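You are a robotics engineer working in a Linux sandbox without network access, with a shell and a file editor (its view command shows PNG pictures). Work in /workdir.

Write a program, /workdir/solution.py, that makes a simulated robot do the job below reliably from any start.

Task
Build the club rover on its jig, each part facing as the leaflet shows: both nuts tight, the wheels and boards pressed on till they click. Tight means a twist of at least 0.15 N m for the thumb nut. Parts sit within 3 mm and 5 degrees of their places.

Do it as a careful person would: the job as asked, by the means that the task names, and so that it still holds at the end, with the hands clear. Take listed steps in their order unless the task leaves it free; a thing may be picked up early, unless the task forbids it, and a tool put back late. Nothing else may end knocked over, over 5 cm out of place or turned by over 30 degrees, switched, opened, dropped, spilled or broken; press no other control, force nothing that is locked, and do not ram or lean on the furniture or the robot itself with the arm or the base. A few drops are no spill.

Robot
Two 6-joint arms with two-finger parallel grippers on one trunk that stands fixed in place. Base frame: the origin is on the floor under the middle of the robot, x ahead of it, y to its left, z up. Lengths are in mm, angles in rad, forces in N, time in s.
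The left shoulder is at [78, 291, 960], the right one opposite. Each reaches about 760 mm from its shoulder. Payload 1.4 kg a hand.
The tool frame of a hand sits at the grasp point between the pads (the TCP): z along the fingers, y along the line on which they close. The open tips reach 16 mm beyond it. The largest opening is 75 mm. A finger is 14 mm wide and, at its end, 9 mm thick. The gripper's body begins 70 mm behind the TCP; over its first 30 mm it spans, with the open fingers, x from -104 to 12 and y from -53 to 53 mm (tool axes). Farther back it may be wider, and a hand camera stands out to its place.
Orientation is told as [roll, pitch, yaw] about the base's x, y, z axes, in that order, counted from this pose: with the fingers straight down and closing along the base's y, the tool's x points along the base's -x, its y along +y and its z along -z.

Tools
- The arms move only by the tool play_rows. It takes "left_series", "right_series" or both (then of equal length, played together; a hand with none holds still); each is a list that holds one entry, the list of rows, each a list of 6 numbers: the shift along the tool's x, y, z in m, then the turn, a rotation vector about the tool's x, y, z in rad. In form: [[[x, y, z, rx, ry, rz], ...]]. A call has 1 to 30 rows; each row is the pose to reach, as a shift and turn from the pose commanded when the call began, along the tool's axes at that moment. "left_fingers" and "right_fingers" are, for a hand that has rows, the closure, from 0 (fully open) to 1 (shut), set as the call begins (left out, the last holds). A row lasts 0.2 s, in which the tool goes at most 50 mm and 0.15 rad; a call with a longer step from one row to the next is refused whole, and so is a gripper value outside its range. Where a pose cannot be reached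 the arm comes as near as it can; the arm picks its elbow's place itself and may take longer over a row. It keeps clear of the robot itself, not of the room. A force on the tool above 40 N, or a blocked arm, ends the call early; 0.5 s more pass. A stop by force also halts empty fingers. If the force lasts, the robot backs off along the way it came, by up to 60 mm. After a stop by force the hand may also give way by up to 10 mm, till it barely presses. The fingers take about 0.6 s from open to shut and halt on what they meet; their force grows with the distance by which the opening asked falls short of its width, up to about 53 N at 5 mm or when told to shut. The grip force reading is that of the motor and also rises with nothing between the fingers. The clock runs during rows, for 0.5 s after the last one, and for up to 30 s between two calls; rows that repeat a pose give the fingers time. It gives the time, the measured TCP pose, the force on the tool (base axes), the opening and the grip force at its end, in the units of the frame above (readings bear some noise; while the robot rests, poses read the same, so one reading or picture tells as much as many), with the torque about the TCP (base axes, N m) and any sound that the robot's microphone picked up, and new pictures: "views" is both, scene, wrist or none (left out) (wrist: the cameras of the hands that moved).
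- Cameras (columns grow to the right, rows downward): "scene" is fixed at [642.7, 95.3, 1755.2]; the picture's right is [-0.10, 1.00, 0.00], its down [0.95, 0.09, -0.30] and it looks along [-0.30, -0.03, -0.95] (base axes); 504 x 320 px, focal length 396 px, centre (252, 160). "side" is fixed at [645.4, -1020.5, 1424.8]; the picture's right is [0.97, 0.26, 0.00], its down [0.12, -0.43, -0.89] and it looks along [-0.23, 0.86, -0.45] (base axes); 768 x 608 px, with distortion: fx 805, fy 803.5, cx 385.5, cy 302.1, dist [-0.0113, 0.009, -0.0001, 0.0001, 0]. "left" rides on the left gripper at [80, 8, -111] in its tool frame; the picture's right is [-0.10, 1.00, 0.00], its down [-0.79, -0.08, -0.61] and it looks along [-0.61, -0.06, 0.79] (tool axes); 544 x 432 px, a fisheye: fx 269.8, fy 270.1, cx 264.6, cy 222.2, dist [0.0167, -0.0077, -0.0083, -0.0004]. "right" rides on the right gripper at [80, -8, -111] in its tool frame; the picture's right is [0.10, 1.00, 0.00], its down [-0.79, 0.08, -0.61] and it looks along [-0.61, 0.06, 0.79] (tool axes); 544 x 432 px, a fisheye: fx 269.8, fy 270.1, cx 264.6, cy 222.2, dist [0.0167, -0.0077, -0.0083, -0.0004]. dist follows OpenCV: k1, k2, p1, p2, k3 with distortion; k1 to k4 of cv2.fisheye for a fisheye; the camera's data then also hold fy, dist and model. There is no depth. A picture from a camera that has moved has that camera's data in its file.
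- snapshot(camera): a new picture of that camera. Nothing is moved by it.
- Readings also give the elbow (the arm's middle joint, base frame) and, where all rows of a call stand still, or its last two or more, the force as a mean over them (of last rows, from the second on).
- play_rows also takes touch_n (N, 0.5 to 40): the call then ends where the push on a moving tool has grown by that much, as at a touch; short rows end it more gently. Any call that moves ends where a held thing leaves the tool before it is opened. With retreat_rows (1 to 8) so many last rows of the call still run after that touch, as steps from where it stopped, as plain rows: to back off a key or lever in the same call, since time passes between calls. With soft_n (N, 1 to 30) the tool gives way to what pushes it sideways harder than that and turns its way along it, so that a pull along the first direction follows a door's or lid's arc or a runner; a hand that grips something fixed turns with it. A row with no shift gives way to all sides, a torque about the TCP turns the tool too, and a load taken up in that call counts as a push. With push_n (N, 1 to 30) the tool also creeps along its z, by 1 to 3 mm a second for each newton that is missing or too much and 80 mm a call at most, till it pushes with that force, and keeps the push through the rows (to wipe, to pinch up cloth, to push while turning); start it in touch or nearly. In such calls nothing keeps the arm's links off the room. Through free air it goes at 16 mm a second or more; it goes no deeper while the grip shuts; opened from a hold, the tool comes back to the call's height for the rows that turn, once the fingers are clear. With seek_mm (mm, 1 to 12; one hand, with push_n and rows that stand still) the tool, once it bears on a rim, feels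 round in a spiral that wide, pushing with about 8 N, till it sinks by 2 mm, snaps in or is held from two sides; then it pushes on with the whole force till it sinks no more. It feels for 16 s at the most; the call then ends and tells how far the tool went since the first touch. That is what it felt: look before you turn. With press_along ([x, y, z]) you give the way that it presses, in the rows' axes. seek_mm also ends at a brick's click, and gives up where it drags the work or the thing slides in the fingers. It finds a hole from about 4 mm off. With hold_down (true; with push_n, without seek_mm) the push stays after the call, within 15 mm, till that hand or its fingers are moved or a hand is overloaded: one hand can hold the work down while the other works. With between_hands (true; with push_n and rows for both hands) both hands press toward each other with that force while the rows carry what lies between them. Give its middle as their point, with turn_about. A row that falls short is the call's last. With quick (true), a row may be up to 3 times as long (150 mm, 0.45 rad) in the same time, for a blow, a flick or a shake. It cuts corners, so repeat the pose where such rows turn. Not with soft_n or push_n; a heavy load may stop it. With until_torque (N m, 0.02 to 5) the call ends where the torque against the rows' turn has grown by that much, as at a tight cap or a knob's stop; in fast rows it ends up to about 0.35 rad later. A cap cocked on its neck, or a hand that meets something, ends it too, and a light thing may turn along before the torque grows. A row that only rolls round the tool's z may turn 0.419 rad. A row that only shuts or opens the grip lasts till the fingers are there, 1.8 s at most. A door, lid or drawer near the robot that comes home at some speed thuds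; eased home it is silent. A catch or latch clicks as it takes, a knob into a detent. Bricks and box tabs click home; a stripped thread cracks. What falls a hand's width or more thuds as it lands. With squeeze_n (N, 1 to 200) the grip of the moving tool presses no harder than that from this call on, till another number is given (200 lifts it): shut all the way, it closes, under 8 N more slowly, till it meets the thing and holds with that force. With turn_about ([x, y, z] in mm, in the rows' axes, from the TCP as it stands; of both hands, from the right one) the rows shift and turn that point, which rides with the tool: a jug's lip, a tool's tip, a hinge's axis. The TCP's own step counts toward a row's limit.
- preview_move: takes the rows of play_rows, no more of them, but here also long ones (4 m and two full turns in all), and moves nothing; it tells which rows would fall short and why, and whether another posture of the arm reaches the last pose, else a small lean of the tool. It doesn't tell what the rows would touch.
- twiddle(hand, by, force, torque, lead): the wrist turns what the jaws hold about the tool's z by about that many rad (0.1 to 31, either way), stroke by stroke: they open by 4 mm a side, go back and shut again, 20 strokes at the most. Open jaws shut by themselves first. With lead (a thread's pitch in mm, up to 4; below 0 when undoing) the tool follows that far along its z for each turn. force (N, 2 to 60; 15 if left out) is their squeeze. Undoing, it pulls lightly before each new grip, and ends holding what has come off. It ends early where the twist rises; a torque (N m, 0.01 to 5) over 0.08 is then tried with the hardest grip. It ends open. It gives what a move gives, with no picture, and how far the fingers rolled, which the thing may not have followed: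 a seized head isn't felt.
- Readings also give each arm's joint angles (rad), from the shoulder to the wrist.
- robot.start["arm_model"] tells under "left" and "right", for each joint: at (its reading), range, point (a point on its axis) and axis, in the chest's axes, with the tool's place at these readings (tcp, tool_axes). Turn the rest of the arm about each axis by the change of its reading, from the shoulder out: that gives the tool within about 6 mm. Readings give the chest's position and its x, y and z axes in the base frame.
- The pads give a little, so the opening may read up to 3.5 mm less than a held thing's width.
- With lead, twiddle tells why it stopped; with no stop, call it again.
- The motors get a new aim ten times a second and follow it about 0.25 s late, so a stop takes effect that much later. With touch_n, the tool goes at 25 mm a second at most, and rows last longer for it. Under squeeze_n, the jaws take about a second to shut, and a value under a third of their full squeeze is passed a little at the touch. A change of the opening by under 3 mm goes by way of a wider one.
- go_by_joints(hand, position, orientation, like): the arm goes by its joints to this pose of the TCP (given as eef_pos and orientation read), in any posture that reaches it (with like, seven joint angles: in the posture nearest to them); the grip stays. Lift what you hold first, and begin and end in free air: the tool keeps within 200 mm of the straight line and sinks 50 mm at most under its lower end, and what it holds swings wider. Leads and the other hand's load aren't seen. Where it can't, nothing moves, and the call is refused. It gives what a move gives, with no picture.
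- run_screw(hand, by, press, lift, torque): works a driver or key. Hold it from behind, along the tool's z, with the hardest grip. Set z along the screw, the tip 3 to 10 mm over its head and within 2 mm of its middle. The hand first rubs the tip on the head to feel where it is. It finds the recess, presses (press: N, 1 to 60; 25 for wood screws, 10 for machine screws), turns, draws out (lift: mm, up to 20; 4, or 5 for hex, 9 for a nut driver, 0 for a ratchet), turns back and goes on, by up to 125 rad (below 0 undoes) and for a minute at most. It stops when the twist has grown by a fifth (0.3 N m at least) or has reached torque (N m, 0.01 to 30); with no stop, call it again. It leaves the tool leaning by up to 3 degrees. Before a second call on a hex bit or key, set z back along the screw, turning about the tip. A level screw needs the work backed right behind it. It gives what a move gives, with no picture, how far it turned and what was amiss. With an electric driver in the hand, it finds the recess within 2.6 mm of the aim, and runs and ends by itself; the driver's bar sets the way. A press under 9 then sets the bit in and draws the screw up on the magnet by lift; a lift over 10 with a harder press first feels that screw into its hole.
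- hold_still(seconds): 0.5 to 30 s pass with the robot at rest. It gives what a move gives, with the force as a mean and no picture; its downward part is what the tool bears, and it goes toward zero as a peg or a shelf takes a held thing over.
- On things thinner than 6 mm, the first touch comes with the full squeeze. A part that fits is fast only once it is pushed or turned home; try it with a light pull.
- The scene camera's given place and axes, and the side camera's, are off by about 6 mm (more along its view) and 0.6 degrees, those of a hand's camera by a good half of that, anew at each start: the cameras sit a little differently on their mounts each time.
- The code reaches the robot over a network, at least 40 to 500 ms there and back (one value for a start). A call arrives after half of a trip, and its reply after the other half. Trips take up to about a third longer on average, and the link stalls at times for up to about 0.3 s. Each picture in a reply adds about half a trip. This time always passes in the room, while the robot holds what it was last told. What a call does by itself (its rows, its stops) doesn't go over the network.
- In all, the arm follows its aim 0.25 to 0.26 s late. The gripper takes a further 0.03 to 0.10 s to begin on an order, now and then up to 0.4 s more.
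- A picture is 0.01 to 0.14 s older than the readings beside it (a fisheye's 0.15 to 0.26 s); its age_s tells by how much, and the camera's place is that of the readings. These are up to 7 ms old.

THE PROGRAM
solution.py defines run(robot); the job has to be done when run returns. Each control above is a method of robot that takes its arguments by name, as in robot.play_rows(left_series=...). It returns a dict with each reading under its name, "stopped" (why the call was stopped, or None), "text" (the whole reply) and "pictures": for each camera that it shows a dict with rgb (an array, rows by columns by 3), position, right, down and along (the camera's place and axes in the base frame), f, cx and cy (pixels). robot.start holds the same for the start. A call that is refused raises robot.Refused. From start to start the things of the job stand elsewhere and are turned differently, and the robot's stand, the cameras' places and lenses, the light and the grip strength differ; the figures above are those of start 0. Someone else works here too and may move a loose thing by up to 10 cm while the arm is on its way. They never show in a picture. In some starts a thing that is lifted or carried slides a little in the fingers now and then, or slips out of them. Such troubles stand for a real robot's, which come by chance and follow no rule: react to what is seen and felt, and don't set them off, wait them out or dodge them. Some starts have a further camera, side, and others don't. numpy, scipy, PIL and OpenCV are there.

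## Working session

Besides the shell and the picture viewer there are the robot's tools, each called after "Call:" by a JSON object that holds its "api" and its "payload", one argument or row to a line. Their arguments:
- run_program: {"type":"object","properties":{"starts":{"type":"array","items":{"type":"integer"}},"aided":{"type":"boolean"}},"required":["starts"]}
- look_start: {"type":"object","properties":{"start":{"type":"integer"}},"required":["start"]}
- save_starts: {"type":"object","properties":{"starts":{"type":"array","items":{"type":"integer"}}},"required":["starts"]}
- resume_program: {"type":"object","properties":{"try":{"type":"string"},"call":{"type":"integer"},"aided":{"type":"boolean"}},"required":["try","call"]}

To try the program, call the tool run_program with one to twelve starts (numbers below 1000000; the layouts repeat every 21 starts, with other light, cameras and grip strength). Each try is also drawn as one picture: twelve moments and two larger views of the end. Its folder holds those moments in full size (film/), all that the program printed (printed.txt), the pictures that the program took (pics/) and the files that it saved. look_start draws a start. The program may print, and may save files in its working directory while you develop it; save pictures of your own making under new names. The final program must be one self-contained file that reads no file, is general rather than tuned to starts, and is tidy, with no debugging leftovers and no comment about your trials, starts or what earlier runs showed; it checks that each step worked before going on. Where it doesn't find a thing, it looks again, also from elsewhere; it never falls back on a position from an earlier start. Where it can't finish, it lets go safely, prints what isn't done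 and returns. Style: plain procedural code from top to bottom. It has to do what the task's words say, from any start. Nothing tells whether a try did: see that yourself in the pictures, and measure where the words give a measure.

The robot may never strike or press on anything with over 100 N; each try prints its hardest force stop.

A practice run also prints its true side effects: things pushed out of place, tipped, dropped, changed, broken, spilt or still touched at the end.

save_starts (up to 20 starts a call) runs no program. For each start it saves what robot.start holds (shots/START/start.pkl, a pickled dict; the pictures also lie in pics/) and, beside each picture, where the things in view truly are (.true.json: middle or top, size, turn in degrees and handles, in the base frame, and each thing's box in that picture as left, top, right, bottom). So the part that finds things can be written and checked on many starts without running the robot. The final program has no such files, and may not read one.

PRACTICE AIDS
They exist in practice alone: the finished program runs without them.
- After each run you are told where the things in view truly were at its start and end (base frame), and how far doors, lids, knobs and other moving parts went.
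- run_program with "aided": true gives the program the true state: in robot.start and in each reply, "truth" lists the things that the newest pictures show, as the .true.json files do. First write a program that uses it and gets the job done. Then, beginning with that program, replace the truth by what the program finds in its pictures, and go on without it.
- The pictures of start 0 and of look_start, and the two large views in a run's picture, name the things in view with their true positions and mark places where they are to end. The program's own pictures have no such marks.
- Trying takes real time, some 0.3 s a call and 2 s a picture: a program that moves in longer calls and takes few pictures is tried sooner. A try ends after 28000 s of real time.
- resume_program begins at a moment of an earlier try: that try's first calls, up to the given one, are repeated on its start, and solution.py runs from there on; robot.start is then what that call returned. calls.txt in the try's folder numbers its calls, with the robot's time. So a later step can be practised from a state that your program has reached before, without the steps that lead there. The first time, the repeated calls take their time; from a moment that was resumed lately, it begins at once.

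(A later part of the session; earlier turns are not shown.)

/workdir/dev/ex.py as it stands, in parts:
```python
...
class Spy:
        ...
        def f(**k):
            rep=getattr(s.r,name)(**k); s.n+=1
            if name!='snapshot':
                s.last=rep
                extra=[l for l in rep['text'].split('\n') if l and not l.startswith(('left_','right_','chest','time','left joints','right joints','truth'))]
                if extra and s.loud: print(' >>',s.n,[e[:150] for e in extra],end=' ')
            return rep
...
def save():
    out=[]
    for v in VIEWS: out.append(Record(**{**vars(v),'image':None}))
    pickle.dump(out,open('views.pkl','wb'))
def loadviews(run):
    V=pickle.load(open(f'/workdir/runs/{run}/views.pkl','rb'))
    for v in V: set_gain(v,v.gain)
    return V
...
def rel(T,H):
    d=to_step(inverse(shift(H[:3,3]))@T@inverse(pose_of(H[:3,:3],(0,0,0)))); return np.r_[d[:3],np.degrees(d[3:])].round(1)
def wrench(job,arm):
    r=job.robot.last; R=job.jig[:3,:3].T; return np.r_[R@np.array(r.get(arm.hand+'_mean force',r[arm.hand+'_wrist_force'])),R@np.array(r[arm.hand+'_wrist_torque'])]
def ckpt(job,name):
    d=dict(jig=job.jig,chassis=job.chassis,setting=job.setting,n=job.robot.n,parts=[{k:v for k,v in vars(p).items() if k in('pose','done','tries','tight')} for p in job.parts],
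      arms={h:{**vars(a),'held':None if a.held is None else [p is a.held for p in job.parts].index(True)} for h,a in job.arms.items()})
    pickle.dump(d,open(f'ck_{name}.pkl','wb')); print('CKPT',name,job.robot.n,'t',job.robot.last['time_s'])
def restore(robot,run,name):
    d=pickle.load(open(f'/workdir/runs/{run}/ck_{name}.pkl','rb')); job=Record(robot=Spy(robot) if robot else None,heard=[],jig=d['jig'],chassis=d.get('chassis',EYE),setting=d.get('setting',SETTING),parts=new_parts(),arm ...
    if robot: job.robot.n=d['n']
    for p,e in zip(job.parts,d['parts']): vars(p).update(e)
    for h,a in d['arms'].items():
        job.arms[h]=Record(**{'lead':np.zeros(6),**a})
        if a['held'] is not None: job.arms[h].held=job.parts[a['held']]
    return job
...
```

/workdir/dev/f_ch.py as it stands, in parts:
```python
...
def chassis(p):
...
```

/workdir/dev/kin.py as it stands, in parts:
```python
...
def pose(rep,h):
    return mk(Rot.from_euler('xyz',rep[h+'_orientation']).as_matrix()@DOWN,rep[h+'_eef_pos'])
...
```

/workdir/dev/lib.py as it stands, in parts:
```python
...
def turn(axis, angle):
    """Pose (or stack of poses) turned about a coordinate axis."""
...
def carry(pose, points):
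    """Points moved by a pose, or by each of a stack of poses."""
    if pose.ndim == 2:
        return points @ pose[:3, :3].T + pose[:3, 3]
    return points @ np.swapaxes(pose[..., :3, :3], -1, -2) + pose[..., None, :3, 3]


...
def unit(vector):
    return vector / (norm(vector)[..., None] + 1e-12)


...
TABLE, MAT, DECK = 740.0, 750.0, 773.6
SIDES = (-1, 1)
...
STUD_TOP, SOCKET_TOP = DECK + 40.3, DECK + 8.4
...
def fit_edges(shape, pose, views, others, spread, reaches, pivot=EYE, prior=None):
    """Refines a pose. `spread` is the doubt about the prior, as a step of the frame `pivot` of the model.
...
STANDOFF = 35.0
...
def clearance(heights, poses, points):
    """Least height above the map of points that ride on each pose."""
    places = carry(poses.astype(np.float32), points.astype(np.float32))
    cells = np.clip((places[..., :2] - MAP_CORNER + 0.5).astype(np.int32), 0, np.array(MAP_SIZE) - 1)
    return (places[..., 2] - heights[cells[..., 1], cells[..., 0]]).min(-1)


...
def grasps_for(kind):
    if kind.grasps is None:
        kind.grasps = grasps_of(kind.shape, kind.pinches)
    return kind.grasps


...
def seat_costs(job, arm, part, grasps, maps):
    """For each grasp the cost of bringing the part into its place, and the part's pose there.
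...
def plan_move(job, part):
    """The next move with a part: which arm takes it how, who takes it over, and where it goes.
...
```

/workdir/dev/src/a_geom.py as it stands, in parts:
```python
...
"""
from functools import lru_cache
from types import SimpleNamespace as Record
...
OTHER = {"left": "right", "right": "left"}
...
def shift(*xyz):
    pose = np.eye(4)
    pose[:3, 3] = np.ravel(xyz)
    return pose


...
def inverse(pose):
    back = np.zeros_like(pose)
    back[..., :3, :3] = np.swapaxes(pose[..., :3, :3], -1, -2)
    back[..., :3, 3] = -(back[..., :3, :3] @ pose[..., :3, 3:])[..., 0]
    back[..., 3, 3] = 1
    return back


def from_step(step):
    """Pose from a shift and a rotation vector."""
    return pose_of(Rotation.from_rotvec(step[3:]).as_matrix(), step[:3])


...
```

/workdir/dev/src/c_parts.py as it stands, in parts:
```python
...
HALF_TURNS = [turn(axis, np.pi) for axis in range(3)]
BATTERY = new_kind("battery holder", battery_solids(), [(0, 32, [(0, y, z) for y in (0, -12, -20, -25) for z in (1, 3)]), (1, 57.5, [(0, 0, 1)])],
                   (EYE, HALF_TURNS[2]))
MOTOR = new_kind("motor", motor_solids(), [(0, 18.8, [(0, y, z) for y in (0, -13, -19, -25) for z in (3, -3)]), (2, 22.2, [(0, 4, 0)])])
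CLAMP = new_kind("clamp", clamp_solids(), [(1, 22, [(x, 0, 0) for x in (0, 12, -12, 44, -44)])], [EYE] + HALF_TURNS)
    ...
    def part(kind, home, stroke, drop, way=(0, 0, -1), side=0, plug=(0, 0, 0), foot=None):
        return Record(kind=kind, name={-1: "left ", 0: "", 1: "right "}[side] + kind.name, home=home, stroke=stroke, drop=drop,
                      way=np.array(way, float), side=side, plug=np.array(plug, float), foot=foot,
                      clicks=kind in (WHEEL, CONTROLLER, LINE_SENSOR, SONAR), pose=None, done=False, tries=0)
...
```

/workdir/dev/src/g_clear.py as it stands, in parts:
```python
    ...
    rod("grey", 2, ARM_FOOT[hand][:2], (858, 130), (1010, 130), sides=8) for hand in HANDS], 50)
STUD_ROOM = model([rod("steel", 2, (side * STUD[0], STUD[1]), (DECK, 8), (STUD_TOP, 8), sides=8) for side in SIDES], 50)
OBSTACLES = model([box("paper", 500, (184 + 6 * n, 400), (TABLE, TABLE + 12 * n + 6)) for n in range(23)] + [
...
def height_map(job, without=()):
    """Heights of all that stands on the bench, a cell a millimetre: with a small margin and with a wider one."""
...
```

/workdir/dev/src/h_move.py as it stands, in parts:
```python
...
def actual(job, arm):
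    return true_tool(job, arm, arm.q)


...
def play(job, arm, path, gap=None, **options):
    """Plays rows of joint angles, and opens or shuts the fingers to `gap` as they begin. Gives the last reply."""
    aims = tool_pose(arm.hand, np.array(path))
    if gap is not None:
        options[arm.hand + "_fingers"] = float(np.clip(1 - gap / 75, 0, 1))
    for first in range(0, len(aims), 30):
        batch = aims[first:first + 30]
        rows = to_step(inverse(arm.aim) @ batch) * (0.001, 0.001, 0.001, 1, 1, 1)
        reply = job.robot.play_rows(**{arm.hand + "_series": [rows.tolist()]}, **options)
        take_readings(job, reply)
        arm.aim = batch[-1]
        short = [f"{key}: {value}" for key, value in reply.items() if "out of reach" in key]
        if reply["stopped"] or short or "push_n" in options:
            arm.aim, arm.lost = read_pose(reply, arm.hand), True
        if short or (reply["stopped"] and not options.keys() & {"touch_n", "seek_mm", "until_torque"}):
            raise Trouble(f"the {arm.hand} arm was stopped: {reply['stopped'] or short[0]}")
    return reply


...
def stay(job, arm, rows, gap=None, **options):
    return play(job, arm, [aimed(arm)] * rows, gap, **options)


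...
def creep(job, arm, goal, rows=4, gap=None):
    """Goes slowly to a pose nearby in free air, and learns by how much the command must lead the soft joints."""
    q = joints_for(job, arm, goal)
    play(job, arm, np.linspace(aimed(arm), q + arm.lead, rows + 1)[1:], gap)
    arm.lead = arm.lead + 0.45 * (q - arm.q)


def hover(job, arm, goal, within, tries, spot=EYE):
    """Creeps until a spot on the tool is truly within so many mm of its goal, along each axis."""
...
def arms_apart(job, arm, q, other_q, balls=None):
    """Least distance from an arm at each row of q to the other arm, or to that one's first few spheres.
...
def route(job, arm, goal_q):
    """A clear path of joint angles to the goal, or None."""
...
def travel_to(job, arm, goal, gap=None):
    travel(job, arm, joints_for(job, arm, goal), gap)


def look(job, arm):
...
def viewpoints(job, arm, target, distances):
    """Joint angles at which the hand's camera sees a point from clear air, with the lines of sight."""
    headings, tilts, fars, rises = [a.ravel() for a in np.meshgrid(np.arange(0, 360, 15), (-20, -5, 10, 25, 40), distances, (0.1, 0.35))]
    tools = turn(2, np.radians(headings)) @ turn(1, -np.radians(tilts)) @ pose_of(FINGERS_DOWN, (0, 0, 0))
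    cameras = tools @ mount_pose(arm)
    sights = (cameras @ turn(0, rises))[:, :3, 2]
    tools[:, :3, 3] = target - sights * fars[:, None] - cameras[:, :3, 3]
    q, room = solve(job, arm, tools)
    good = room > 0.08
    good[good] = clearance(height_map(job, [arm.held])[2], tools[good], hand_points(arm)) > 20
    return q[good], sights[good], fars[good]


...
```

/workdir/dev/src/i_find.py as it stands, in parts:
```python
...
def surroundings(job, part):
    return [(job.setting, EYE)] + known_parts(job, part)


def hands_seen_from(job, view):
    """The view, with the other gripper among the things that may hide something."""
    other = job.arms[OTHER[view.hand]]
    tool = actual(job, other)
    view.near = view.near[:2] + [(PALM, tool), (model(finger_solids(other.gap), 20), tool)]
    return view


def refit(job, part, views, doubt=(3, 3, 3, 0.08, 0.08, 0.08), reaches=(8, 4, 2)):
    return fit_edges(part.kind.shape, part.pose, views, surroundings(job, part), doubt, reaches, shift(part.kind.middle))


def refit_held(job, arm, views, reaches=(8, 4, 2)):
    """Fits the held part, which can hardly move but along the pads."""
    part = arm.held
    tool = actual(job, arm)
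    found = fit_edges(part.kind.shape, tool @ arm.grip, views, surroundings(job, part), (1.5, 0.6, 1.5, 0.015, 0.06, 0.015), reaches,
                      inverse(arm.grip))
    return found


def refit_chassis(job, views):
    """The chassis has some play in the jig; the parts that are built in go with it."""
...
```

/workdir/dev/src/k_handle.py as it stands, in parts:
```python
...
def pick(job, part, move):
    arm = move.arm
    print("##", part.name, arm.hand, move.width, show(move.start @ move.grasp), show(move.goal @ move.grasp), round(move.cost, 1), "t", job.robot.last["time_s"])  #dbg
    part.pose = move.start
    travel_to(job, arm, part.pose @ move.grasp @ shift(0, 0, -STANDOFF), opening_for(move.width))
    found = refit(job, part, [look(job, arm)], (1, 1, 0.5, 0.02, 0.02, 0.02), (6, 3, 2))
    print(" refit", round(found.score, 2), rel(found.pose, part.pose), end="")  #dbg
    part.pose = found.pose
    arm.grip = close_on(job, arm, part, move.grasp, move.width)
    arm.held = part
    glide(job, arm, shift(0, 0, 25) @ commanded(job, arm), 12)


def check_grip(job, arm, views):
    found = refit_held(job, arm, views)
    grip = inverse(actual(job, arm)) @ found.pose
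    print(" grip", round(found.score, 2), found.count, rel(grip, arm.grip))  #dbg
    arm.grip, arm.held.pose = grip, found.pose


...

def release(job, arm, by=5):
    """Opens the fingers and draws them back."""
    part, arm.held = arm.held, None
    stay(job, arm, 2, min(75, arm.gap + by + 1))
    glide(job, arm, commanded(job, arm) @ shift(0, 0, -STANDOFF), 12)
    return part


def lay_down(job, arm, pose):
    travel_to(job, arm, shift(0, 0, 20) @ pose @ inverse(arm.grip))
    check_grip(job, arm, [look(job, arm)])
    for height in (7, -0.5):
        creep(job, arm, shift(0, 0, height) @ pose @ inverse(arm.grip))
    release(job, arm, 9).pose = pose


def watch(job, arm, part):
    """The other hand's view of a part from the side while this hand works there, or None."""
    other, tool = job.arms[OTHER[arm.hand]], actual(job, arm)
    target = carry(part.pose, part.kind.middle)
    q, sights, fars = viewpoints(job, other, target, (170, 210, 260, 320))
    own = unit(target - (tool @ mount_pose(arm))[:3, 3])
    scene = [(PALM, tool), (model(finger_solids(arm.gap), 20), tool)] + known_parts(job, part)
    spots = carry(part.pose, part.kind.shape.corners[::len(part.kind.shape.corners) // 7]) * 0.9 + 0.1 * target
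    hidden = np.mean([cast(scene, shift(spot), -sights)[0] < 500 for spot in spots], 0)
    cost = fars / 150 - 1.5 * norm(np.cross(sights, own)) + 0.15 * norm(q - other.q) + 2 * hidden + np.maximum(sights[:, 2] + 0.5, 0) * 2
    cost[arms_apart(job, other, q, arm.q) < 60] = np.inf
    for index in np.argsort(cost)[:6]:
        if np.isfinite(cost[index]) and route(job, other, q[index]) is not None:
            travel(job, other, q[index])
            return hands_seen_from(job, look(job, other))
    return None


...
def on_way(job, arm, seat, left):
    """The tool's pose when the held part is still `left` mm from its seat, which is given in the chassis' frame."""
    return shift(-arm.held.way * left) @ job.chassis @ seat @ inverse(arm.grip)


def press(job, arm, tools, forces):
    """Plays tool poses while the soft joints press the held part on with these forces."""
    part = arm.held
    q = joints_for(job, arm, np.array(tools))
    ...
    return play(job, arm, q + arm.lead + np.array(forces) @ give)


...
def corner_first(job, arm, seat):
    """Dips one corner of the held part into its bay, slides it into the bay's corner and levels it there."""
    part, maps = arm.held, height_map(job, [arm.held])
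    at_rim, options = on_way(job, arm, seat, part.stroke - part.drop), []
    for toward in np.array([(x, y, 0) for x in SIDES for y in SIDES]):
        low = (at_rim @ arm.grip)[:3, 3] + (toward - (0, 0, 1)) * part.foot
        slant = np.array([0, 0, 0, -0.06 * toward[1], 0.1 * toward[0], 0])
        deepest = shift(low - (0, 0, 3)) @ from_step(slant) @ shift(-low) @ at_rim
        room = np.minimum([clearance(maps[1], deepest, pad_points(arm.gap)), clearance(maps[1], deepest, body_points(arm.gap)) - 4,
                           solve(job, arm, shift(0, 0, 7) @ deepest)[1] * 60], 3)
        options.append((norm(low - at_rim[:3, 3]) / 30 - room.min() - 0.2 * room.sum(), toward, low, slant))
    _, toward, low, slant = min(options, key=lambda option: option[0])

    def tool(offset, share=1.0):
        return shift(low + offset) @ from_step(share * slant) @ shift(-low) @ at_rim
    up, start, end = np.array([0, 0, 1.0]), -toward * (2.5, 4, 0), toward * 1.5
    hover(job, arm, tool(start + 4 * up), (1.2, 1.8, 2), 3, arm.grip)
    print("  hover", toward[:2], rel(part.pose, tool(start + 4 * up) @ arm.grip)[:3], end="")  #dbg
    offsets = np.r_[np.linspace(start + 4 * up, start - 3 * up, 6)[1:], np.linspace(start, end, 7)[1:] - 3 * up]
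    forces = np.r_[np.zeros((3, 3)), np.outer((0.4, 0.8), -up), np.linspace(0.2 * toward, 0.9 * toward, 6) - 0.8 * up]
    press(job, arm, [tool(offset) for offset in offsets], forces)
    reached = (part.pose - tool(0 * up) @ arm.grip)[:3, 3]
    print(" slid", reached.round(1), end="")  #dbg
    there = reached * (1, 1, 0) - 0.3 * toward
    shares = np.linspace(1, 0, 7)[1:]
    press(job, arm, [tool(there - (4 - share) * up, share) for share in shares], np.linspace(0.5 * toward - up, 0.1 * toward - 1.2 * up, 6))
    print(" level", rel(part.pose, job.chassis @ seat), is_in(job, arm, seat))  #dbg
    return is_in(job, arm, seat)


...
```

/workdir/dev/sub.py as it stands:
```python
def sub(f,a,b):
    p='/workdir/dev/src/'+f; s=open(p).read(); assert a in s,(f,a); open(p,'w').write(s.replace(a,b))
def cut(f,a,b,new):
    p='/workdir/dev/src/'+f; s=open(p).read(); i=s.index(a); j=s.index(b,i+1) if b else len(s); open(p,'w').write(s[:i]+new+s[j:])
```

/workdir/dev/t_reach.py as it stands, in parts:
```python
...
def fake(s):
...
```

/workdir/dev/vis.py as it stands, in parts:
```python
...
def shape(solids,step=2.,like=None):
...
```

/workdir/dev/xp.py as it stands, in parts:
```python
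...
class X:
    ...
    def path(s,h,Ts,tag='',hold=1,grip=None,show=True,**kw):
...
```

```bash
cd /workdir/dev; export OMP_NUM_THREADS=1 OPENBLAS_NUM_THREADS=1; cat > e1.py <<'E'
from sub import *
sub('h_move.py','''    headings, tilts, fars, rises = [a.ravel() for a in np.meshgrid(np.arange(0, 360, 15), (-20, -5, 10, 25, 40), distances, (0.1, 0.35))]
''','''    choices = np.arange(0, 360, 15), (-20, -5, 10, 25, 40, 55), distances, (0.1, 0.35, 0.58), (-0.3, 0, 0.3)
    headings, tilts, fars, rises, asides = [values.ravel() for values in np.meshgrid(*choices)]
''')
sub('h_move.py','sights = (cameras @ turn(0, rises))[:, :3, 2]','sights = (cameras @ turn(1, asides) @ turn(0, rises))[:, :3, 2]')
sub('k_handle.py','(170, 210, 260, 320))','(180, 220, 260, 310, 370))')
sub('k_handle.py','''    own = unit(''','''    free = np.flatnonzero(arms_apart(job, other, q, arm.q) > 48)
    q, sights, fars = q[free], sights[free], fars[free]
    own = unit(''')
sub('k_handle.py','''    cost[arms_apart(job, other, q, arm.q) < 60] = np.inf
''','')
sub('k_handle.py','if np.isfinite(cost[index]) and route(job, other, q[index]) is not None:','if route(job, other, q[index]) is not None:\n            print(" watch", fars[index], round(hidden[index], 1), sights[index].round(1), end="")  #dbg')
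sub('g_clear.py','(DECK, 8), (STUD_TOP, 8), sides=8)','(DECK, 13), (STUD_TOP + 1, 13), sides=8)')
sub('c_parts.py','for y in (0, -13, -19, -25) for z in (3, -3)]','for y in (0, -13, -20, -25, -29) for z in (1.5, -2)]')
sub('c_parts.py','for y in (0, -12, -20, -25) for z in (1, 3)','for y in (0, -12, -20, -26) for z in (1, 3)')
sub('k_handle.py','for x in SIDES for y in SIDES]):','for x in SIDES for y in SIDES[part.kind is MOTOR:]]):')
sub('k_handle.py','-0.06 * toward[1], 0.1 * toward[0]','-0.04 * toward[1], 0.1 * toward[0]')
E
python3 e1.py; python3 build.py; cat > t_x.py <<'E'
from t_reach import *
from ex import *
for s in (0,1,11,3,4,5,9,12,14,15,19):
    job=fake(s); o=f'{s}'
    for p in job.parts:
        maps=height_map(job); g=grasps_for(p.kind); o+=' | '+p.name[:1]+p.name[-3:]
        for h,arm in job.arms.items():
            c,T=seat_costs(job,arm,p,g,maps); i=c.argmin(); ok=np.isfinite(c)
            if ok.any(): o+=f" {h[0].upper()}{ok.sum()}:{c[i]:.1f}"+(f"y{carry(g.poses[i],np.array([0,0,16.]))[1]:.0f}" if p.foot else '')+f"t{np.degrees(np.arccos(-(T[i]@g.poses[i])[2,2])):.0f}"
        p.pose=p.home
    print(o)
job=restore(None,'022_start19','1'); arm=job.arms['left']; o=job.arms['right']; V=loadviews('022_start19'); arm.q=V[-1].q; arm.gap=17
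t=time.time(); q,s,f=viewpoints(job,o,V[-1].parts[1][1][:3,3],(170,210,260,320,380)); d=arms_apart(job,o,q,arm.q); print(len(q),time.time()-t)
for far in(170,210,260,320,380): print(far,np.sort(d[f==far])[::-1][:8].round())
E
python3 t_x.py
```

```text
0 | bder L70:0.7y0t0 R14:1.6y-17t45 | ltor L86:1.1y-12t15 R21:1.5y-10t50 | rtor L84:0.9y-12t10 R22:1.5y-10t50 | camp L624:0.3t10 | lnut L224:0.3t10 R44:0.8t55 | rnut L226:0.3t15 R48:0.8t50 | leel L173:0.6t0 R26:1.3t45 | reel L106:0.4t15 R34:1.2t45 | cler L85:0.6t5 R17:1.0t30 | lsor L140:0.5t10 R206:0.6t5 | snar L179:0.2t5 R60:0.3t40
1 | bder L34:0.9y0t0 R13:1.7y-9t55 | ltor L32:1.1y-28t15 R7:1.9y-10t60 | rtor L31:1.1y-28t15 R23:1.5y-10t50 | camp L844:0.4t10 R168:0.9t60 | lnut L214:0.4t20 R44:0.8t50 | rnut L210:0.4t20 R64:0.8t50 | leel L271:0.2t5 | reel L138:0.5t18 R58:1.0t50 | cler L66:0.6t10 R20:1.3t40 | lsor L240:0.4t5 R88:0.7t20 | snar L141:0.1t10 R59:0.4t40
11 | bder L15:1.6y-24t35 R16:1.5y-24t30 | ltor L27:1.3y-23t30 R23:1.5y-23t35 | rtor L21:1.5y-10t50 R29:1.3y-28t20 | camp L256:1.1t60 R388:1.0t60 | lnut L82:0.7t40 R80:0.7t40 | rnut L64:0.7t50 R108:0.6t35 | leel L150:0.7t18 R6:1.9t45 | reel R172:0.6t18 | cler L28:0.9t25 R34:0.8t20 | lsor L115:0.6t10 R155:0.5t5 | snar L82:0.3t40 R95:0.3t10
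3 | bder L16:1.4y-24t30 R60:0.9y-11t10 | ltor L25:1.4y-23t30 | rtor L27:1.4y-23t30 R93:0.8y-12t10 | camp R432:0.4t25 | lnut L64:0.7t40 R158:0.5t30 | rnut L74:0.7t40 R226:0.4t20 | leel L63:0.8t30 R14:1.8t35 | reel L97:0.6t30 R157:0.7t0 | cler L21:0.8t20 R69:0.7t10 | lsor L289:0.5t5 R106:0.5t10 | snar L122:0.2t10 R143:0.3t5
4 | bder L16:1.4y-24t30 R84:0.8y0t5 | ltor L31:1.2y-28t15 R105:0.9y-12t10 | rtor L30:1.2y-28t15 R95:0.8y-12t10 | camp L272:2.0t8 R576:0.3t15 | lnut L148:0.5t25 R224:0.4t20 | rnut L158:0.5t25 R226:0.3t10 | leel L118:0.5t30 R74:0.5t20 | reel L127:0.5t30 R168:0.6t0 | cler L63:0.6t10 R89:0.6t5 | lsor L297:0.5t5 R123:0.5t5 | snar L145:0.2t10 R189:0.2t0
5 | bder L9:1.8y-9t60 R22:1.4y0t15 | ltor L19:1.5y-10t50 R29:1.2y-28t20 | rtor L2:2.6y-26t60 R31:1.1y-28t15 | camp L20:2.6t60 R700:0.9t30 | lnut L44:0.8t60 R118:0.5t30 | rnut L34:1.0t60 R170:0.5t25 | leel L75:1.1t56 R84:0.6t30 | reel R160:0.5t16 | cler L15:1.4t45 R56:0.6t15 | lsor L74:0.8t50 R235:0.4t5 | snar L43:0.5t40 R129:0.2t10
9 | bder L20:1.4y-24t30 R13:1.7y-9t55 | ltor L31:1.1y-28t15 R11:1.7y-10t60 | rtor L27:1.4y-23t30 R23:1.5y-10t50 | camp L572:1.0t55 R112:1.8t60 | lnut L134:0.5t30 R44:0.8t50 | rnut L96:0.6t30 R58:0.8t45 | leel L166:0.5t18 | reel L55:0.8t30 R89:1.2t31 | cler L50:0.7t15 R20:1.2t35 | lsor L207:0.5t5 R91:0.7t15 | snar L115:0.2t10 R59:0.4t40
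12 | bder L14:1.7y-9t55 R18:1.4y-24t30 | ltor L23:1.5y-23t35 R27:1.3y-23t30 | rtor L13:1.7y-10t55 R30:1.2y-28t15 | camp L116:1.5t60 R540:1.0t55 | lnut L64:0.7t45 R126:0.6t35 | rnut L44:0.8t50 R130:0.6t30 | leel L115:1.1t56 R49:1.2t30 | reel R168:0.5t18 | cler L22:1.1t35 R48:0.7t15 | lsor L95:0.7t15 R198:0.5t5 | snar L66:0.4t40 R114:0.2t10
14 | bder L16:1.4y-24t30 R15:1.6y-17t45 | ltor L29:1.2y-28t20 R18:1.5y-10t50 | rtor L25:1.5y-23t30 R27:1.4y-23t30 | camp L428:1.0t60 R232:1.1t60 | lnut L100:0.6t35 R54:0.8t50 | rnut L92:0.7t40 R78:0.7t40 | leel L188:0.6t18 | reel L21:1.6t45 R138:0.8t18 | cler L38:0.8t15 R26:1.0t25 | lsor L161:0.5t10 R110:0.5t10 | snar L100:0.2t10 R75:0.3t40
15 | bder L54:1.0y-11t10 R14:1.6y-17t45 | ltor L102:0.9y-12t15 R22:1.5y-10t50 | rtor L4:2.3y-10t60 R21:1.5y-10t50 | camp L412:0.4t25 | lnut L222:0.4t20 R48:0.8t50 | rnut L128:0.6t30 R44:0.8t55 | leel L160:0.7t35 R35:1.2t45 | reel L4:2.0t35 R22:1.4t45 | cler L63:0.7t10 R16:1.0t30 | lsor L107:0.6t10 R205:0.6t5 | snar L143:0.2t5 R60:0.3t40
19 | bder L39:0.7y0t0 R10:1.8y-9t55 | ltor L32:1.0y-28t15 | rtor L31:1.1y-28t15 R23:1.5y-10t50 | camp L844:0.3t5 R200:0.8t55 | lnut L214:0.3t10 R44:0.8t60 | rnut L214:0.3t10 R66:0.7t50 | leel L313:0.2t5 | reel L176:0.2t10 R59:0.9t45 | cler L69:0.6t5 R17:1.4t45 | lsor L258:0.4t5 R83:0.7t20 | snar L144:0.1t5 R59:0.5t40
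360 0.14766383171081543
170 [-53. -54. -55. -56. -56. -59. -61. -61.]
210 [-22. -25. -28. -31. -31. -33. -33. -34.]
260 [25. 22. 21. 17. 12. 11.  9.  8.]
320 [79. 77. 69. 66. 64. 64. 64. 63.]
380 [140. 135. 135. 134. 128. 125. 125. 124.]
```

Call:
{"api": "run_program", "payload": {
  "starts": [11,19],
  "aided": true
}}

```text
start 11: the program ran to its end; ended at 112 s after 69 calls; force stops 0; side effects: rv motor l is still touched; picture: runs/023_start11/film.png
truly, at the start (base frame, mm): battery holder middle [544.0, 262.0, 760.0], turned 85.0 degrees; gear motor middle [451.0, 136.0, 761.0], turned 85.0 degrees; gear motor middle [450.0, -177.0, 761.0], turned 95.0 degrees; motor clamp middle [446.0, 240.0, 762.0], turned -90.0 degrees; thumb nut middle [395.0, 314.0, 757.0], turned 9.0 degrees; thumb nut middle [390.0, 72.0, 757.0], turned 83.0 degrees; drive wheel middle [590.0, 140.0, 778.0], turned 180.0 degrees; drive wheel middle [590.0, -180.0, 778.0], turned 0.0 degrees; controller board middle [537.0, -370.0, 762.0], turned 54.0 degrees; line sensor middle [345.0, -249.0, 752.0], turned -97.0 degrees; sonar module middle [421.0, -313.0, 758.0], turned 86.0 degrees; knurled nut middle [619.0, -445.0, 757.0], turned 180.0 degrees; yellow banana plug middle [620.0, 464.0, 746.0], turned 91.0 degrees; yellow banana plug middle [620.0, 424.0, 746.0], turned -95.0 degrees; black banana plug middle [620.0, 488.0, 746.0], turned 112.0 degrees; red banana plug middle [620.0, 400.0, 746.0], turned 117.0 degrees
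truly, at the end (base frame, mm): battery holder middle [606.0, 200.0, 760.0], turned 85.0 degrees; gear motor middle [574.0, 35.0, 797.0], turned -41.0 degrees; gear motor middle [450.0, -177.0, 761.0], turned 97.0 degrees; motor clamp middle [446.0, 240.0, 762.0], turned -90.0 degrees; thumb nut middle [395.0, 314.0, 757.0], turned 9.0 degrees; thumb nut middle [390.0, 72.0, 757.0], turned 83.0 degrees; drive wheel middle [590.0, 140.0, 778.0], turned 180.0 degrees; drive wheel middle [590.0, -180.0, 778.0], turned 0.0 degrees; controller board middle [537.0, -370.0, 762.0], turned 54.0 degrees; line sensor middle [345.0, -249.0, 752.0], turned -97.0 degrees; sonar module middle [421.0, -313.0, 758.0], turned 86.0 degrees; rover chassis middle [525.0, -20.0, 787.0], turned -90.0 degrees; green work board middle [516.0, -20.0, 757.0], turned -90.0 degrees; rover leaflet middle [800.0, -29.0, 873.0], turned -88.0 degrees; red banana plug middle [620.0, 360.0, 746.0], turned 94.0 degrees; knurled nut middle [619.0, -445.0, 757.0], turned 180.0 degrees

CKPT 0 18 t 32.5
## battery holder left 32.0 cX t30@83 cX t30@90 2.7 t 32.5
 refit 0.03 [-1.6  0.1 -0.2 -0.1 -0.   0.3] close [-0.3 -0.1  0.5] gap 0.1 32.0
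TROUBLE the battery holder is not between the fingers
CKPT 1 24 t 46.0
## left motor left 18.8 cX t28@86 cX t30@90 2.3 t 46.0
 refit 0.68 [ 0.2 -0.2 -0.6  2.6  2.6  0.5] close [0.6 0.9 0. ] gap 17.5 18.8
 grip 0.51 132 [-0.   0.  -0.3  0.2  0.2 -0.6]
 watch 370 0.1 [-0.8  0.1 -0.5] grip 0.52 302 [-0.9 -0.   0.2  0.4  0.2 -0. ]
  hover [-1  1] [-0.1 -1.4 -4. ] slid [-8.8  5.4  0. ] level [-11.5   6.9   3.1  -0.4  -0.9   0.4] False
 grip 0.49 304 [ 0.4 -0.2  0.5 -0.  -0.1  0.3]
  hover [-1  1] [ 0.5 -0.8 -0.7] slid [-8.6  5.9  1.4] level [-10.5   6.    2.5  -0.4  -0.7  -0.1] False
 grip 0.46 303 [ 0.1 -0.1 -0.1 -0.  -0.1  0.3]
  hover [-1  1] [-0.6  0.   0.8] slid [-8.8  6.3  2.9] level [-11.1   4.9   2.2  -0.4  -0.3   0.2] False
 grip 0.5 304 [-0.3 -0.2  0.3  0.2 -0.2 -0.1]
  hover [-1  1] [ 0.3 -0.6  0.3] slid [-8.2  5.9  1.6] level [-9.   3.8  2.7 -0.3 -0.5  0.3] False
 grip 0.47 303 [ 0.2  0.1 -0.2 -0.4  0.1  0.4]
  hover [-1  1] [ 0.2 -1.5  0.1] slid [-7.6  5.8  1.1] level [-9.3  6.   2.9 -0.2 -0.7  0.3] False
TROUBLE the left motor does not go in
END the left motor does not go in

start 19: the program ran to its end; ended at 184 s after 101 calls; force stops 0; side effects: rv battery is still touched; rv line is still touched; picture: runs/023_start19/film.png
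truly, at the start (base frame, mm): battery holder middle [569.0, 185.0, 760.0], turned -67.0 degrees; gear motor middle [351.0, 336.0, 761.0], turned 80.0 degrees; gear motor middle [351.0, 23.0, 761.0], turned 99.0 degrees; motor clamp middle [346.0, 440.0, 762.0], turned -90.0 degrees; thumb nut middle [430.0, 324.0, 757.0], turned 31.0 degrees; thumb nut middle [384.0, 550.0, 749.0], turned 176.0 degrees; drive wheel middle [490.0, 340.0, 778.0], turned 180.0 degrees; drive wheel middle [490.0, 20.0, 778.0], turned 0.0 degrees; controller board middle [486.0, -80.0, 772.0], turned -90.0 degrees; line sensor middle [311.0, -178.0, 762.0], turned 133.0 degrees; sonar module middle [612.0, -113.0, 748.0], turned 102.0 degrees; rover chassis middle [425.0, 180.0, 787.0], turned -90.0 degrees; green work board middle [416.0, 180.0, 757.0], turned -90.0 degrees; knurled nut middle [519.0, -245.0, 757.0], turned 180.0 degrees; rover leaflet middle [712.0, 201.0, 873.0], turned -90.0 degrees
truly, at the end (base frame, mm): battery holder middle [463.0, 13.0, 804.0], turned -1.0 degrees; gear motor middle [375.0, 333.0, 761.0], turned 23.0 degrees; gear motor middle [355.0, 21.0, 761.0], turned 134.0 degrees; motor clamp middle [349.0, 439.0, 762.0], turned -90.0 degrees; thumb nut middle [437.0, 325.0, 757.0], turned 31.0 degrees; thumb nut middle [385.0, 552.0, 747.0], turned 176.0 degrees; drive wheel middle [491.0, 340.0, 778.0], turned 180.0 degrees; drive wheel middle [494.0, 19.0, 777.0], turned -1.0 degrees; controller board middle [487.0, -80.0, 772.0], turned -90.0 degrees; line sensor middle [309.0, -180.0, 784.0], turned 134.0 degrees; sonar module middle [612.0, -113.0, 748.0], turned 102.0 degrees; green work board middle [417.0, 180.0, 757.0], turned -90.0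 degrees; rover chassis middle [425.0, 180.0, 787.0], turned -90.0 degrees; knurled nut middle [519.0, -245.0, 757.0], turned 180.0 degrees; rover leaflet middle [712.0, 201.0, 873.0], turned -90.0 degrees; class computer middle [641.0, -340.0, 777.0], turned 0.0 degrees

CKPT 0 18 t 32.8
## battery holder left 57.5 cY t17@27 cY t15@-0 2.5 t 32.8
 refit 0.67 [-0.4  0.5  0.2 -1.4  0.8  0.1] close [ 0.4 -0.2  0.5] gap 56.8 57.5
 grip 0.58 184 [-0.8 -0.3 -0.3 -0.3 -0.3 -0.2]
 watch 370 0.0 [-0.8  0.3 -0.5] grip 0.5 316 [-0.5 -0.6  0.5  0.4  0.2  0.1]
  hover [-1  1] [0.6 0.3 0.2] slid [-1.8  2.  -4.3] level [-0.4  1.9 -0.  -0.4 -0.4 -0.3] True
  push 1.0 [ 0.2  1.6 -0.  -0.3 -0.5 -0.4] [-0.2  1.5  2.3] []
 >> 36 ['stopped in row 4 (left hand): the held thing left the tool; the commanded pose is now the measured one'] TROUBLE the left arm was stopped: stopped in row 4 (left hand): the held thing left the tool; the commanded pose is now the measured one
CKPT 1 36 t 67.7
## left motor left 18.8 cX t13@94 cX t15@90 2.1 t 67.7
 refit 0.34 [ 0.8  0.3  0.2  4.7  1.  -0.9] close [ 1.5 -7.4 -1.4] gap 56.5 18.8
TROUBLE the left motor is not between the fingers
CKPT 2 45 t 83.3
## right motor left 18.8 cX t10@95 cX t5@90 2.9 t 83.3
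 refit 0.26 [-0.8 -0.1 -0.4 -1.4 -1.2  1. ] close [ 4.7  2.2 20. ] gap 56.5 18.8
TROUBLE the right motor is not between the fingers
CKPT 3 54 t 100.3
## clamp left 22 cY t1@58 cY t0@47 0.8 t 100.3
 refit 0.39 [ 0.6  0.2  0.  -0.1 -0.2 -0.3] close [ 0.3  1.2 12.9] gap 56.5 22
TROUBLE the clamp is not between the fingers
CKPT 4 62 t 115.5
## left thumb nut left 22.7 cY t2@141 cX t20@90 1.1 t 115.5
 refit 0.16 [-0.1  0.6 -0.  -0.2 -0.  -0.1] close [-0.7  3.8 10.5] gap 56.5 22.7
TROUBLE the left thumb nut is not between the fingers
CKPT 5 70 t 127.7
## right thumb nut left 22.7 cX t18@111 cX t20@75 1.6 t 127.7
 refit 0.23 [-0.5  0.2  0.   0.2 -0.2 -0. ] close [ 1.3 -0.3 11.7] gap 56.5 22.7
TROUBLE the right thumb nut is not between the fingers
CKPT 6 78 t 140.7
## left wheel left 16 cX t11@95 cX t10@90 0.3 t 140.7
 refit 0.4 [-0.2 -0.  -0.1 -0.  -0.  -0.2] close [ 0.1  2.1 20.8] gap 56.5 16
TROUBLE the left wheel is not between the fingers
CKPT 7 86 t 153.7
## right wheel left 16 cX t20@92 cX t5@90 0.4 t 153.7
 refit 0.29 [-0.2  0.1  0.5 -0.1 -0.6 -0.3] close [ 4.  -5.3 25.5] gap 56.5 16
TROUBLE the right wheel is not between the fingers
CKPT 8 94 t 168.4
## controller right 52.0 cY t2@-141 cY t0@0 5.8 t 168.4
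TROUBLE the left arm finds no clear way
CKPT 9 94 t 168.4
## line sensor right 28.7 cY t30@43 cY t30@180 1.6 t 168.4
 refit 0.66 [-0.2 -0.8 -0.1 -0.1 -0.6 -0.1] close [ 0.5 -0.  -0.9] gap 27.8 28.7
TROUBLE the left arm finds no clear way
END the left arm finds no clear way
```

```bash
cd /workdir/dev; export OMP_NUM_THREADS=1 OPENBLAS_NUM_THREADS=1; cat > e1.py <<'E'
from sub import *
sub('i_find.py','def refit_held(','''def laid_flat(job, part, pose):
    """The resting pose next to this one if the floor under the part is level, else None."""
    kind = part.kind
    corners = carry(pose, kind.shape.corners)
    floors = corners[:, 2] - clearance(height_map(job, [part])[0], pose, kind.shape.corners[:, None])
    low = corners[:, 2] < corners[:, 2].min() + 3
    for rest in kind.rests:
        ups = (rest.pose @ kind.turns)[:, 2, :3]
        up = pose[:3, :3] @ ups[(ups @ pose[2, :3]).argmax()]
        if up[2] > np.cos(np.radians(6)):
            middle = carry(pose, kind.middle)
            flat = shift(middle) @ from_step(np.r_[0, 0, 0, np.cross(up, (0, 0, 1))]) @ shift(-middle) @ pose
            drop = carry(flat, kind.shape.corners)[:, 2].min() - floors[low].max()
            if abs(drop) < 3 and (floors[low] > floors[low].max() - 0.5).mean() > 0.3:
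                return shift(0, 0, -drop) @ flat
    return None


def refit_lying(job, part, views, reaches=(6, 3, 2)):
    """Fits a loose part, flat on the floor if it seems to lie so."""
    found = refit(job, part, views, (2, 2, 1, 0.04, 0.04, 0.04), reaches)
    flat = laid_flat(job, part, found.pose)
    if flat is not None:
        pivot = inverse(flat) @ shift(carry(flat, part.kind.middle))
        lying = fit_edges(part.kind.shape, flat, views, surroundings(job, part), (2, 2, 0.2, 0.001, 0.001, 0.04), (3, 2), pivot)
        if lying.score > 0.85 * found.score:
            return lying
    return found


def refit_held(''')
sub('k_handle.py','refit(job, part, [look(job, arm)], (1, 1, 0.5, 0.02, 0.02, 0.02), (6, 3, 2))','refit_lying(job, part, [look(job, arm)])')
sub('h_move.py','''if short or (reply["stopped"] and not options.keys() & {"touch_n", "seek_mm", "until_torque"}):''','''if short or (reply["stopped"] and "until_torque" not in options):''')
cut('k_handle.py','def release(','def lay_down','''def release(job, arm, by=6):
    """Opens the fingers and draws them back."""
    part, arm.held = arm.held, None
    clear = actual(job, arm) @ shift(0, 0, -STANDOFF)
    stay(job, arm, 3, min(75, arm.gap + by + 1))
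    for _ in range(3):
        with suppress(Trouble):
            creep(job, arm, clear, 5)
            break
    return part


''')
sub('a_geom.py','from functools','from contextlib import suppress\nfrom functools')
E
python3 e1.py; python3 build.py
cat > ../solution.py <<'E'
import sys; sys.path.insert(0,'/workdir/dev')
from ex import *
def run(robot):
  try:
    job=restore(robot,'023_start11','1'); p=job.parts[1]; job.parts[0].pose=None
    move=plan_move(job,p); pick(job,p,move); arm=move.arm; o=job.arms[OTHER[arm.hand]]; seat=move.goal
    travel_to(job,arm,on_way(job,arm,seat,11)); vs=[look(job,arm),watch(job,arm,p)]; refit_chassis(job,vs); check_grip(job,arm,vs); ckpt(job,'h')
    def see(t):
        print(t,rel(p.pose,job.chassis@seat),wrench(job,arm)[:3].round(1)); vs=[look(job,arm),hands_seen_from(job,look(job,o))]; f=refit_held(job,arm,vs); print('   seen',rel(f.pose,job.chassis@seat))
    toward=np.array([-1,1,0]); up=np.array([0,0,1.]); at=on_way(job,arm,seat,3.5); low=(at@arm.grip)[:3,3]+(toward-(0,0,1))*p.foot
    tool=lambda off:shift(low+off)@from_step([0,0,0,-.04,-.1,0])@shift(-low)@at
    start=-toward*(2.5,4,0); hover(job,arm,tool(start+4*up),(1.2,1.8,2),3,arm.grip); print(rel(tool(start)@arm.grip,job.chassis@seat)); see('hover')
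    press(job,arm,[tool(x) for x in np.linspace(start+4*up,start-3*up,6)[1:]],np.outer((0,0,0,.4,.8),-up)); see('down')
    for k in (1,2,3):
        press(job,arm,[tool(start+(toward*1.5-start)*k/3-3*up)]*3,[.3*k*toward-.8*up]*3); see('slide')
  finally: save()
E
```

```text
(no output)
```

Call:
{"api": "resume_program", "payload": {
  "try": "023_start11",
  "call": 24
}}

```text
start 11: the program ran to its end; ended at 78 s after 28 calls; force stops 0; side effects: rv motor l is still touched; picture: runs/024_start11/film.png
truly, at the start (base frame, mm): battery holder middle [544.0, 262.0, 760.0], turned 85.0 degrees; gear motor middle [451.0, 136.0, 761.0], turned 85.0 degrees; gear motor middle [450.0, -177.0, 761.0], turned 95.0 degrees; motor clamp middle [446.0, 240.0, 762.0], turned -90.0 degrees; thumb nut middle [395.0, 314.0, 757.0], turned 9.0 degrees; thumb nut middle [390.0, 72.0, 757.0], turned 83.0 degrees; drive wheel middle [590.0, 140.0, 778.0], turned 180.0 degrees; drive wheel middle [590.0, -180.0, 778.0], turned 0.0 degrees; controller board middle [537.0, -370.0, 762.0], turned 54.0 degrees; line sensor middle [345.0, -249.0, 752.0], turned -97.0 degrees; sonar module middle [421.0, -313.0, 758.0], turned 86.0 degrees; knurled nut middle [619.0, -445.0, 757.0], turned 180.0 degrees; yellow banana plug middle [620.0, 464.0, 746.0], turned 91.0 degrees; yellow banana plug middle [620.0, 424.0, 746.0], turned -95.0 degrees; black banana plug middle [620.0, 488.0, 746.0], turned 112.0 degrees; red banana plug middle [620.0, 400.0, 746.0], turned 117.0 degrees
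truly, at the end (base frame, mm): battery holder middle [606.0, 200.0, 760.0], turned 85.0 degrees; gear motor middle [577.0, 41.0, 793.0], turned 70.0 degrees; gear motor middle [450.0, -177.0, 761.0], turned 97.0 degrees; motor clamp middle [446.0, 240.0, 762.0], turned -90.0 degrees; thumb nut middle [395.0, 314.0, 757.0], turned 9.0 degrees; thumb nut middle [390.0, 72.0, 757.0], turned 83.0 degrees; drive wheel middle [590.0, 140.0, 778.0], turned 180.0 degrees; drive wheel middle [590.0, -180.0, 778.0], turned 0.0 degrees; controller board middle [537.0, -370.0, 762.0], turned 54.0 degrees; line sensor middle [345.0, -249.0, 752.0], turned -97.0 degrees; sonar module middle [421.0, -313.0, 758.0], turned 86.0 degrees; rover chassis middle [525.0, -20.0, 787.0], turned -90.0 degrees; green work board middle [516.0, -20.0, 757.0], turned -90.0 degrees; rover leaflet middle [800.0, -29.0, 873.0], turned -88.0 degrees; red banana plug middle [620.0, 360.0, 746.0], turned 94.0 degrees; knurled nut middle [619.0, -445.0, 757.0], turned 180.0 degrees
## left motor left 18.8 cX t28@86 cX t30@90 2.3 t 45.9
 refit 0.63 [ 0.2 -1.3 -0.2  2.   2.   0.3] close [-0.3 -1.  -0.8] gap 17.6 18.8
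 watch 370 0.1 [-0.8  0.1 -0.5] grip 0.53 314 [-1.4  0.3  1.8 -0.1  0.1 -0.5]
CKPT h 35 t 64.0
[ 1.3 -3.5  5.7 -2.3 -5.7  0. ]
hover [ 2.9 -5.4  6.4 -2.6 -5.7  0.1] [ -4.7 -10.   -0.8]
   seen [ 4.5 -6.4  6.8 -2.5 -5.8 -0.1]
down [ 2.  -5.4  4.4 -2.5 -5.6  0.1] [ 0.9  1.6 -0.3]
   seen [ 2.7 -5.8  4.5 -2.3 -5.9  0.4]
slide [-2.1 -3.2  3.3 -2.7 -5.6  0.2] [-2.4 -4.8  0.1]
   seen [-1.5 -2.8  3.6 -2.3 -6.   0.5]
slide [-2.7  0.4  4.4 -2.  -5.9  0.3] [1.6 1.6 0.9]
   seen [-1.5  0.   4.2 -1.9 -6.4  0.1]
slide [-8.6  4.5  5.8 -1.8 -5.4  0.6] [-2.7 -5.4  1. ]
   seen [-7.9  5.1  5.6 -1.6 -5.4  0.4]
```

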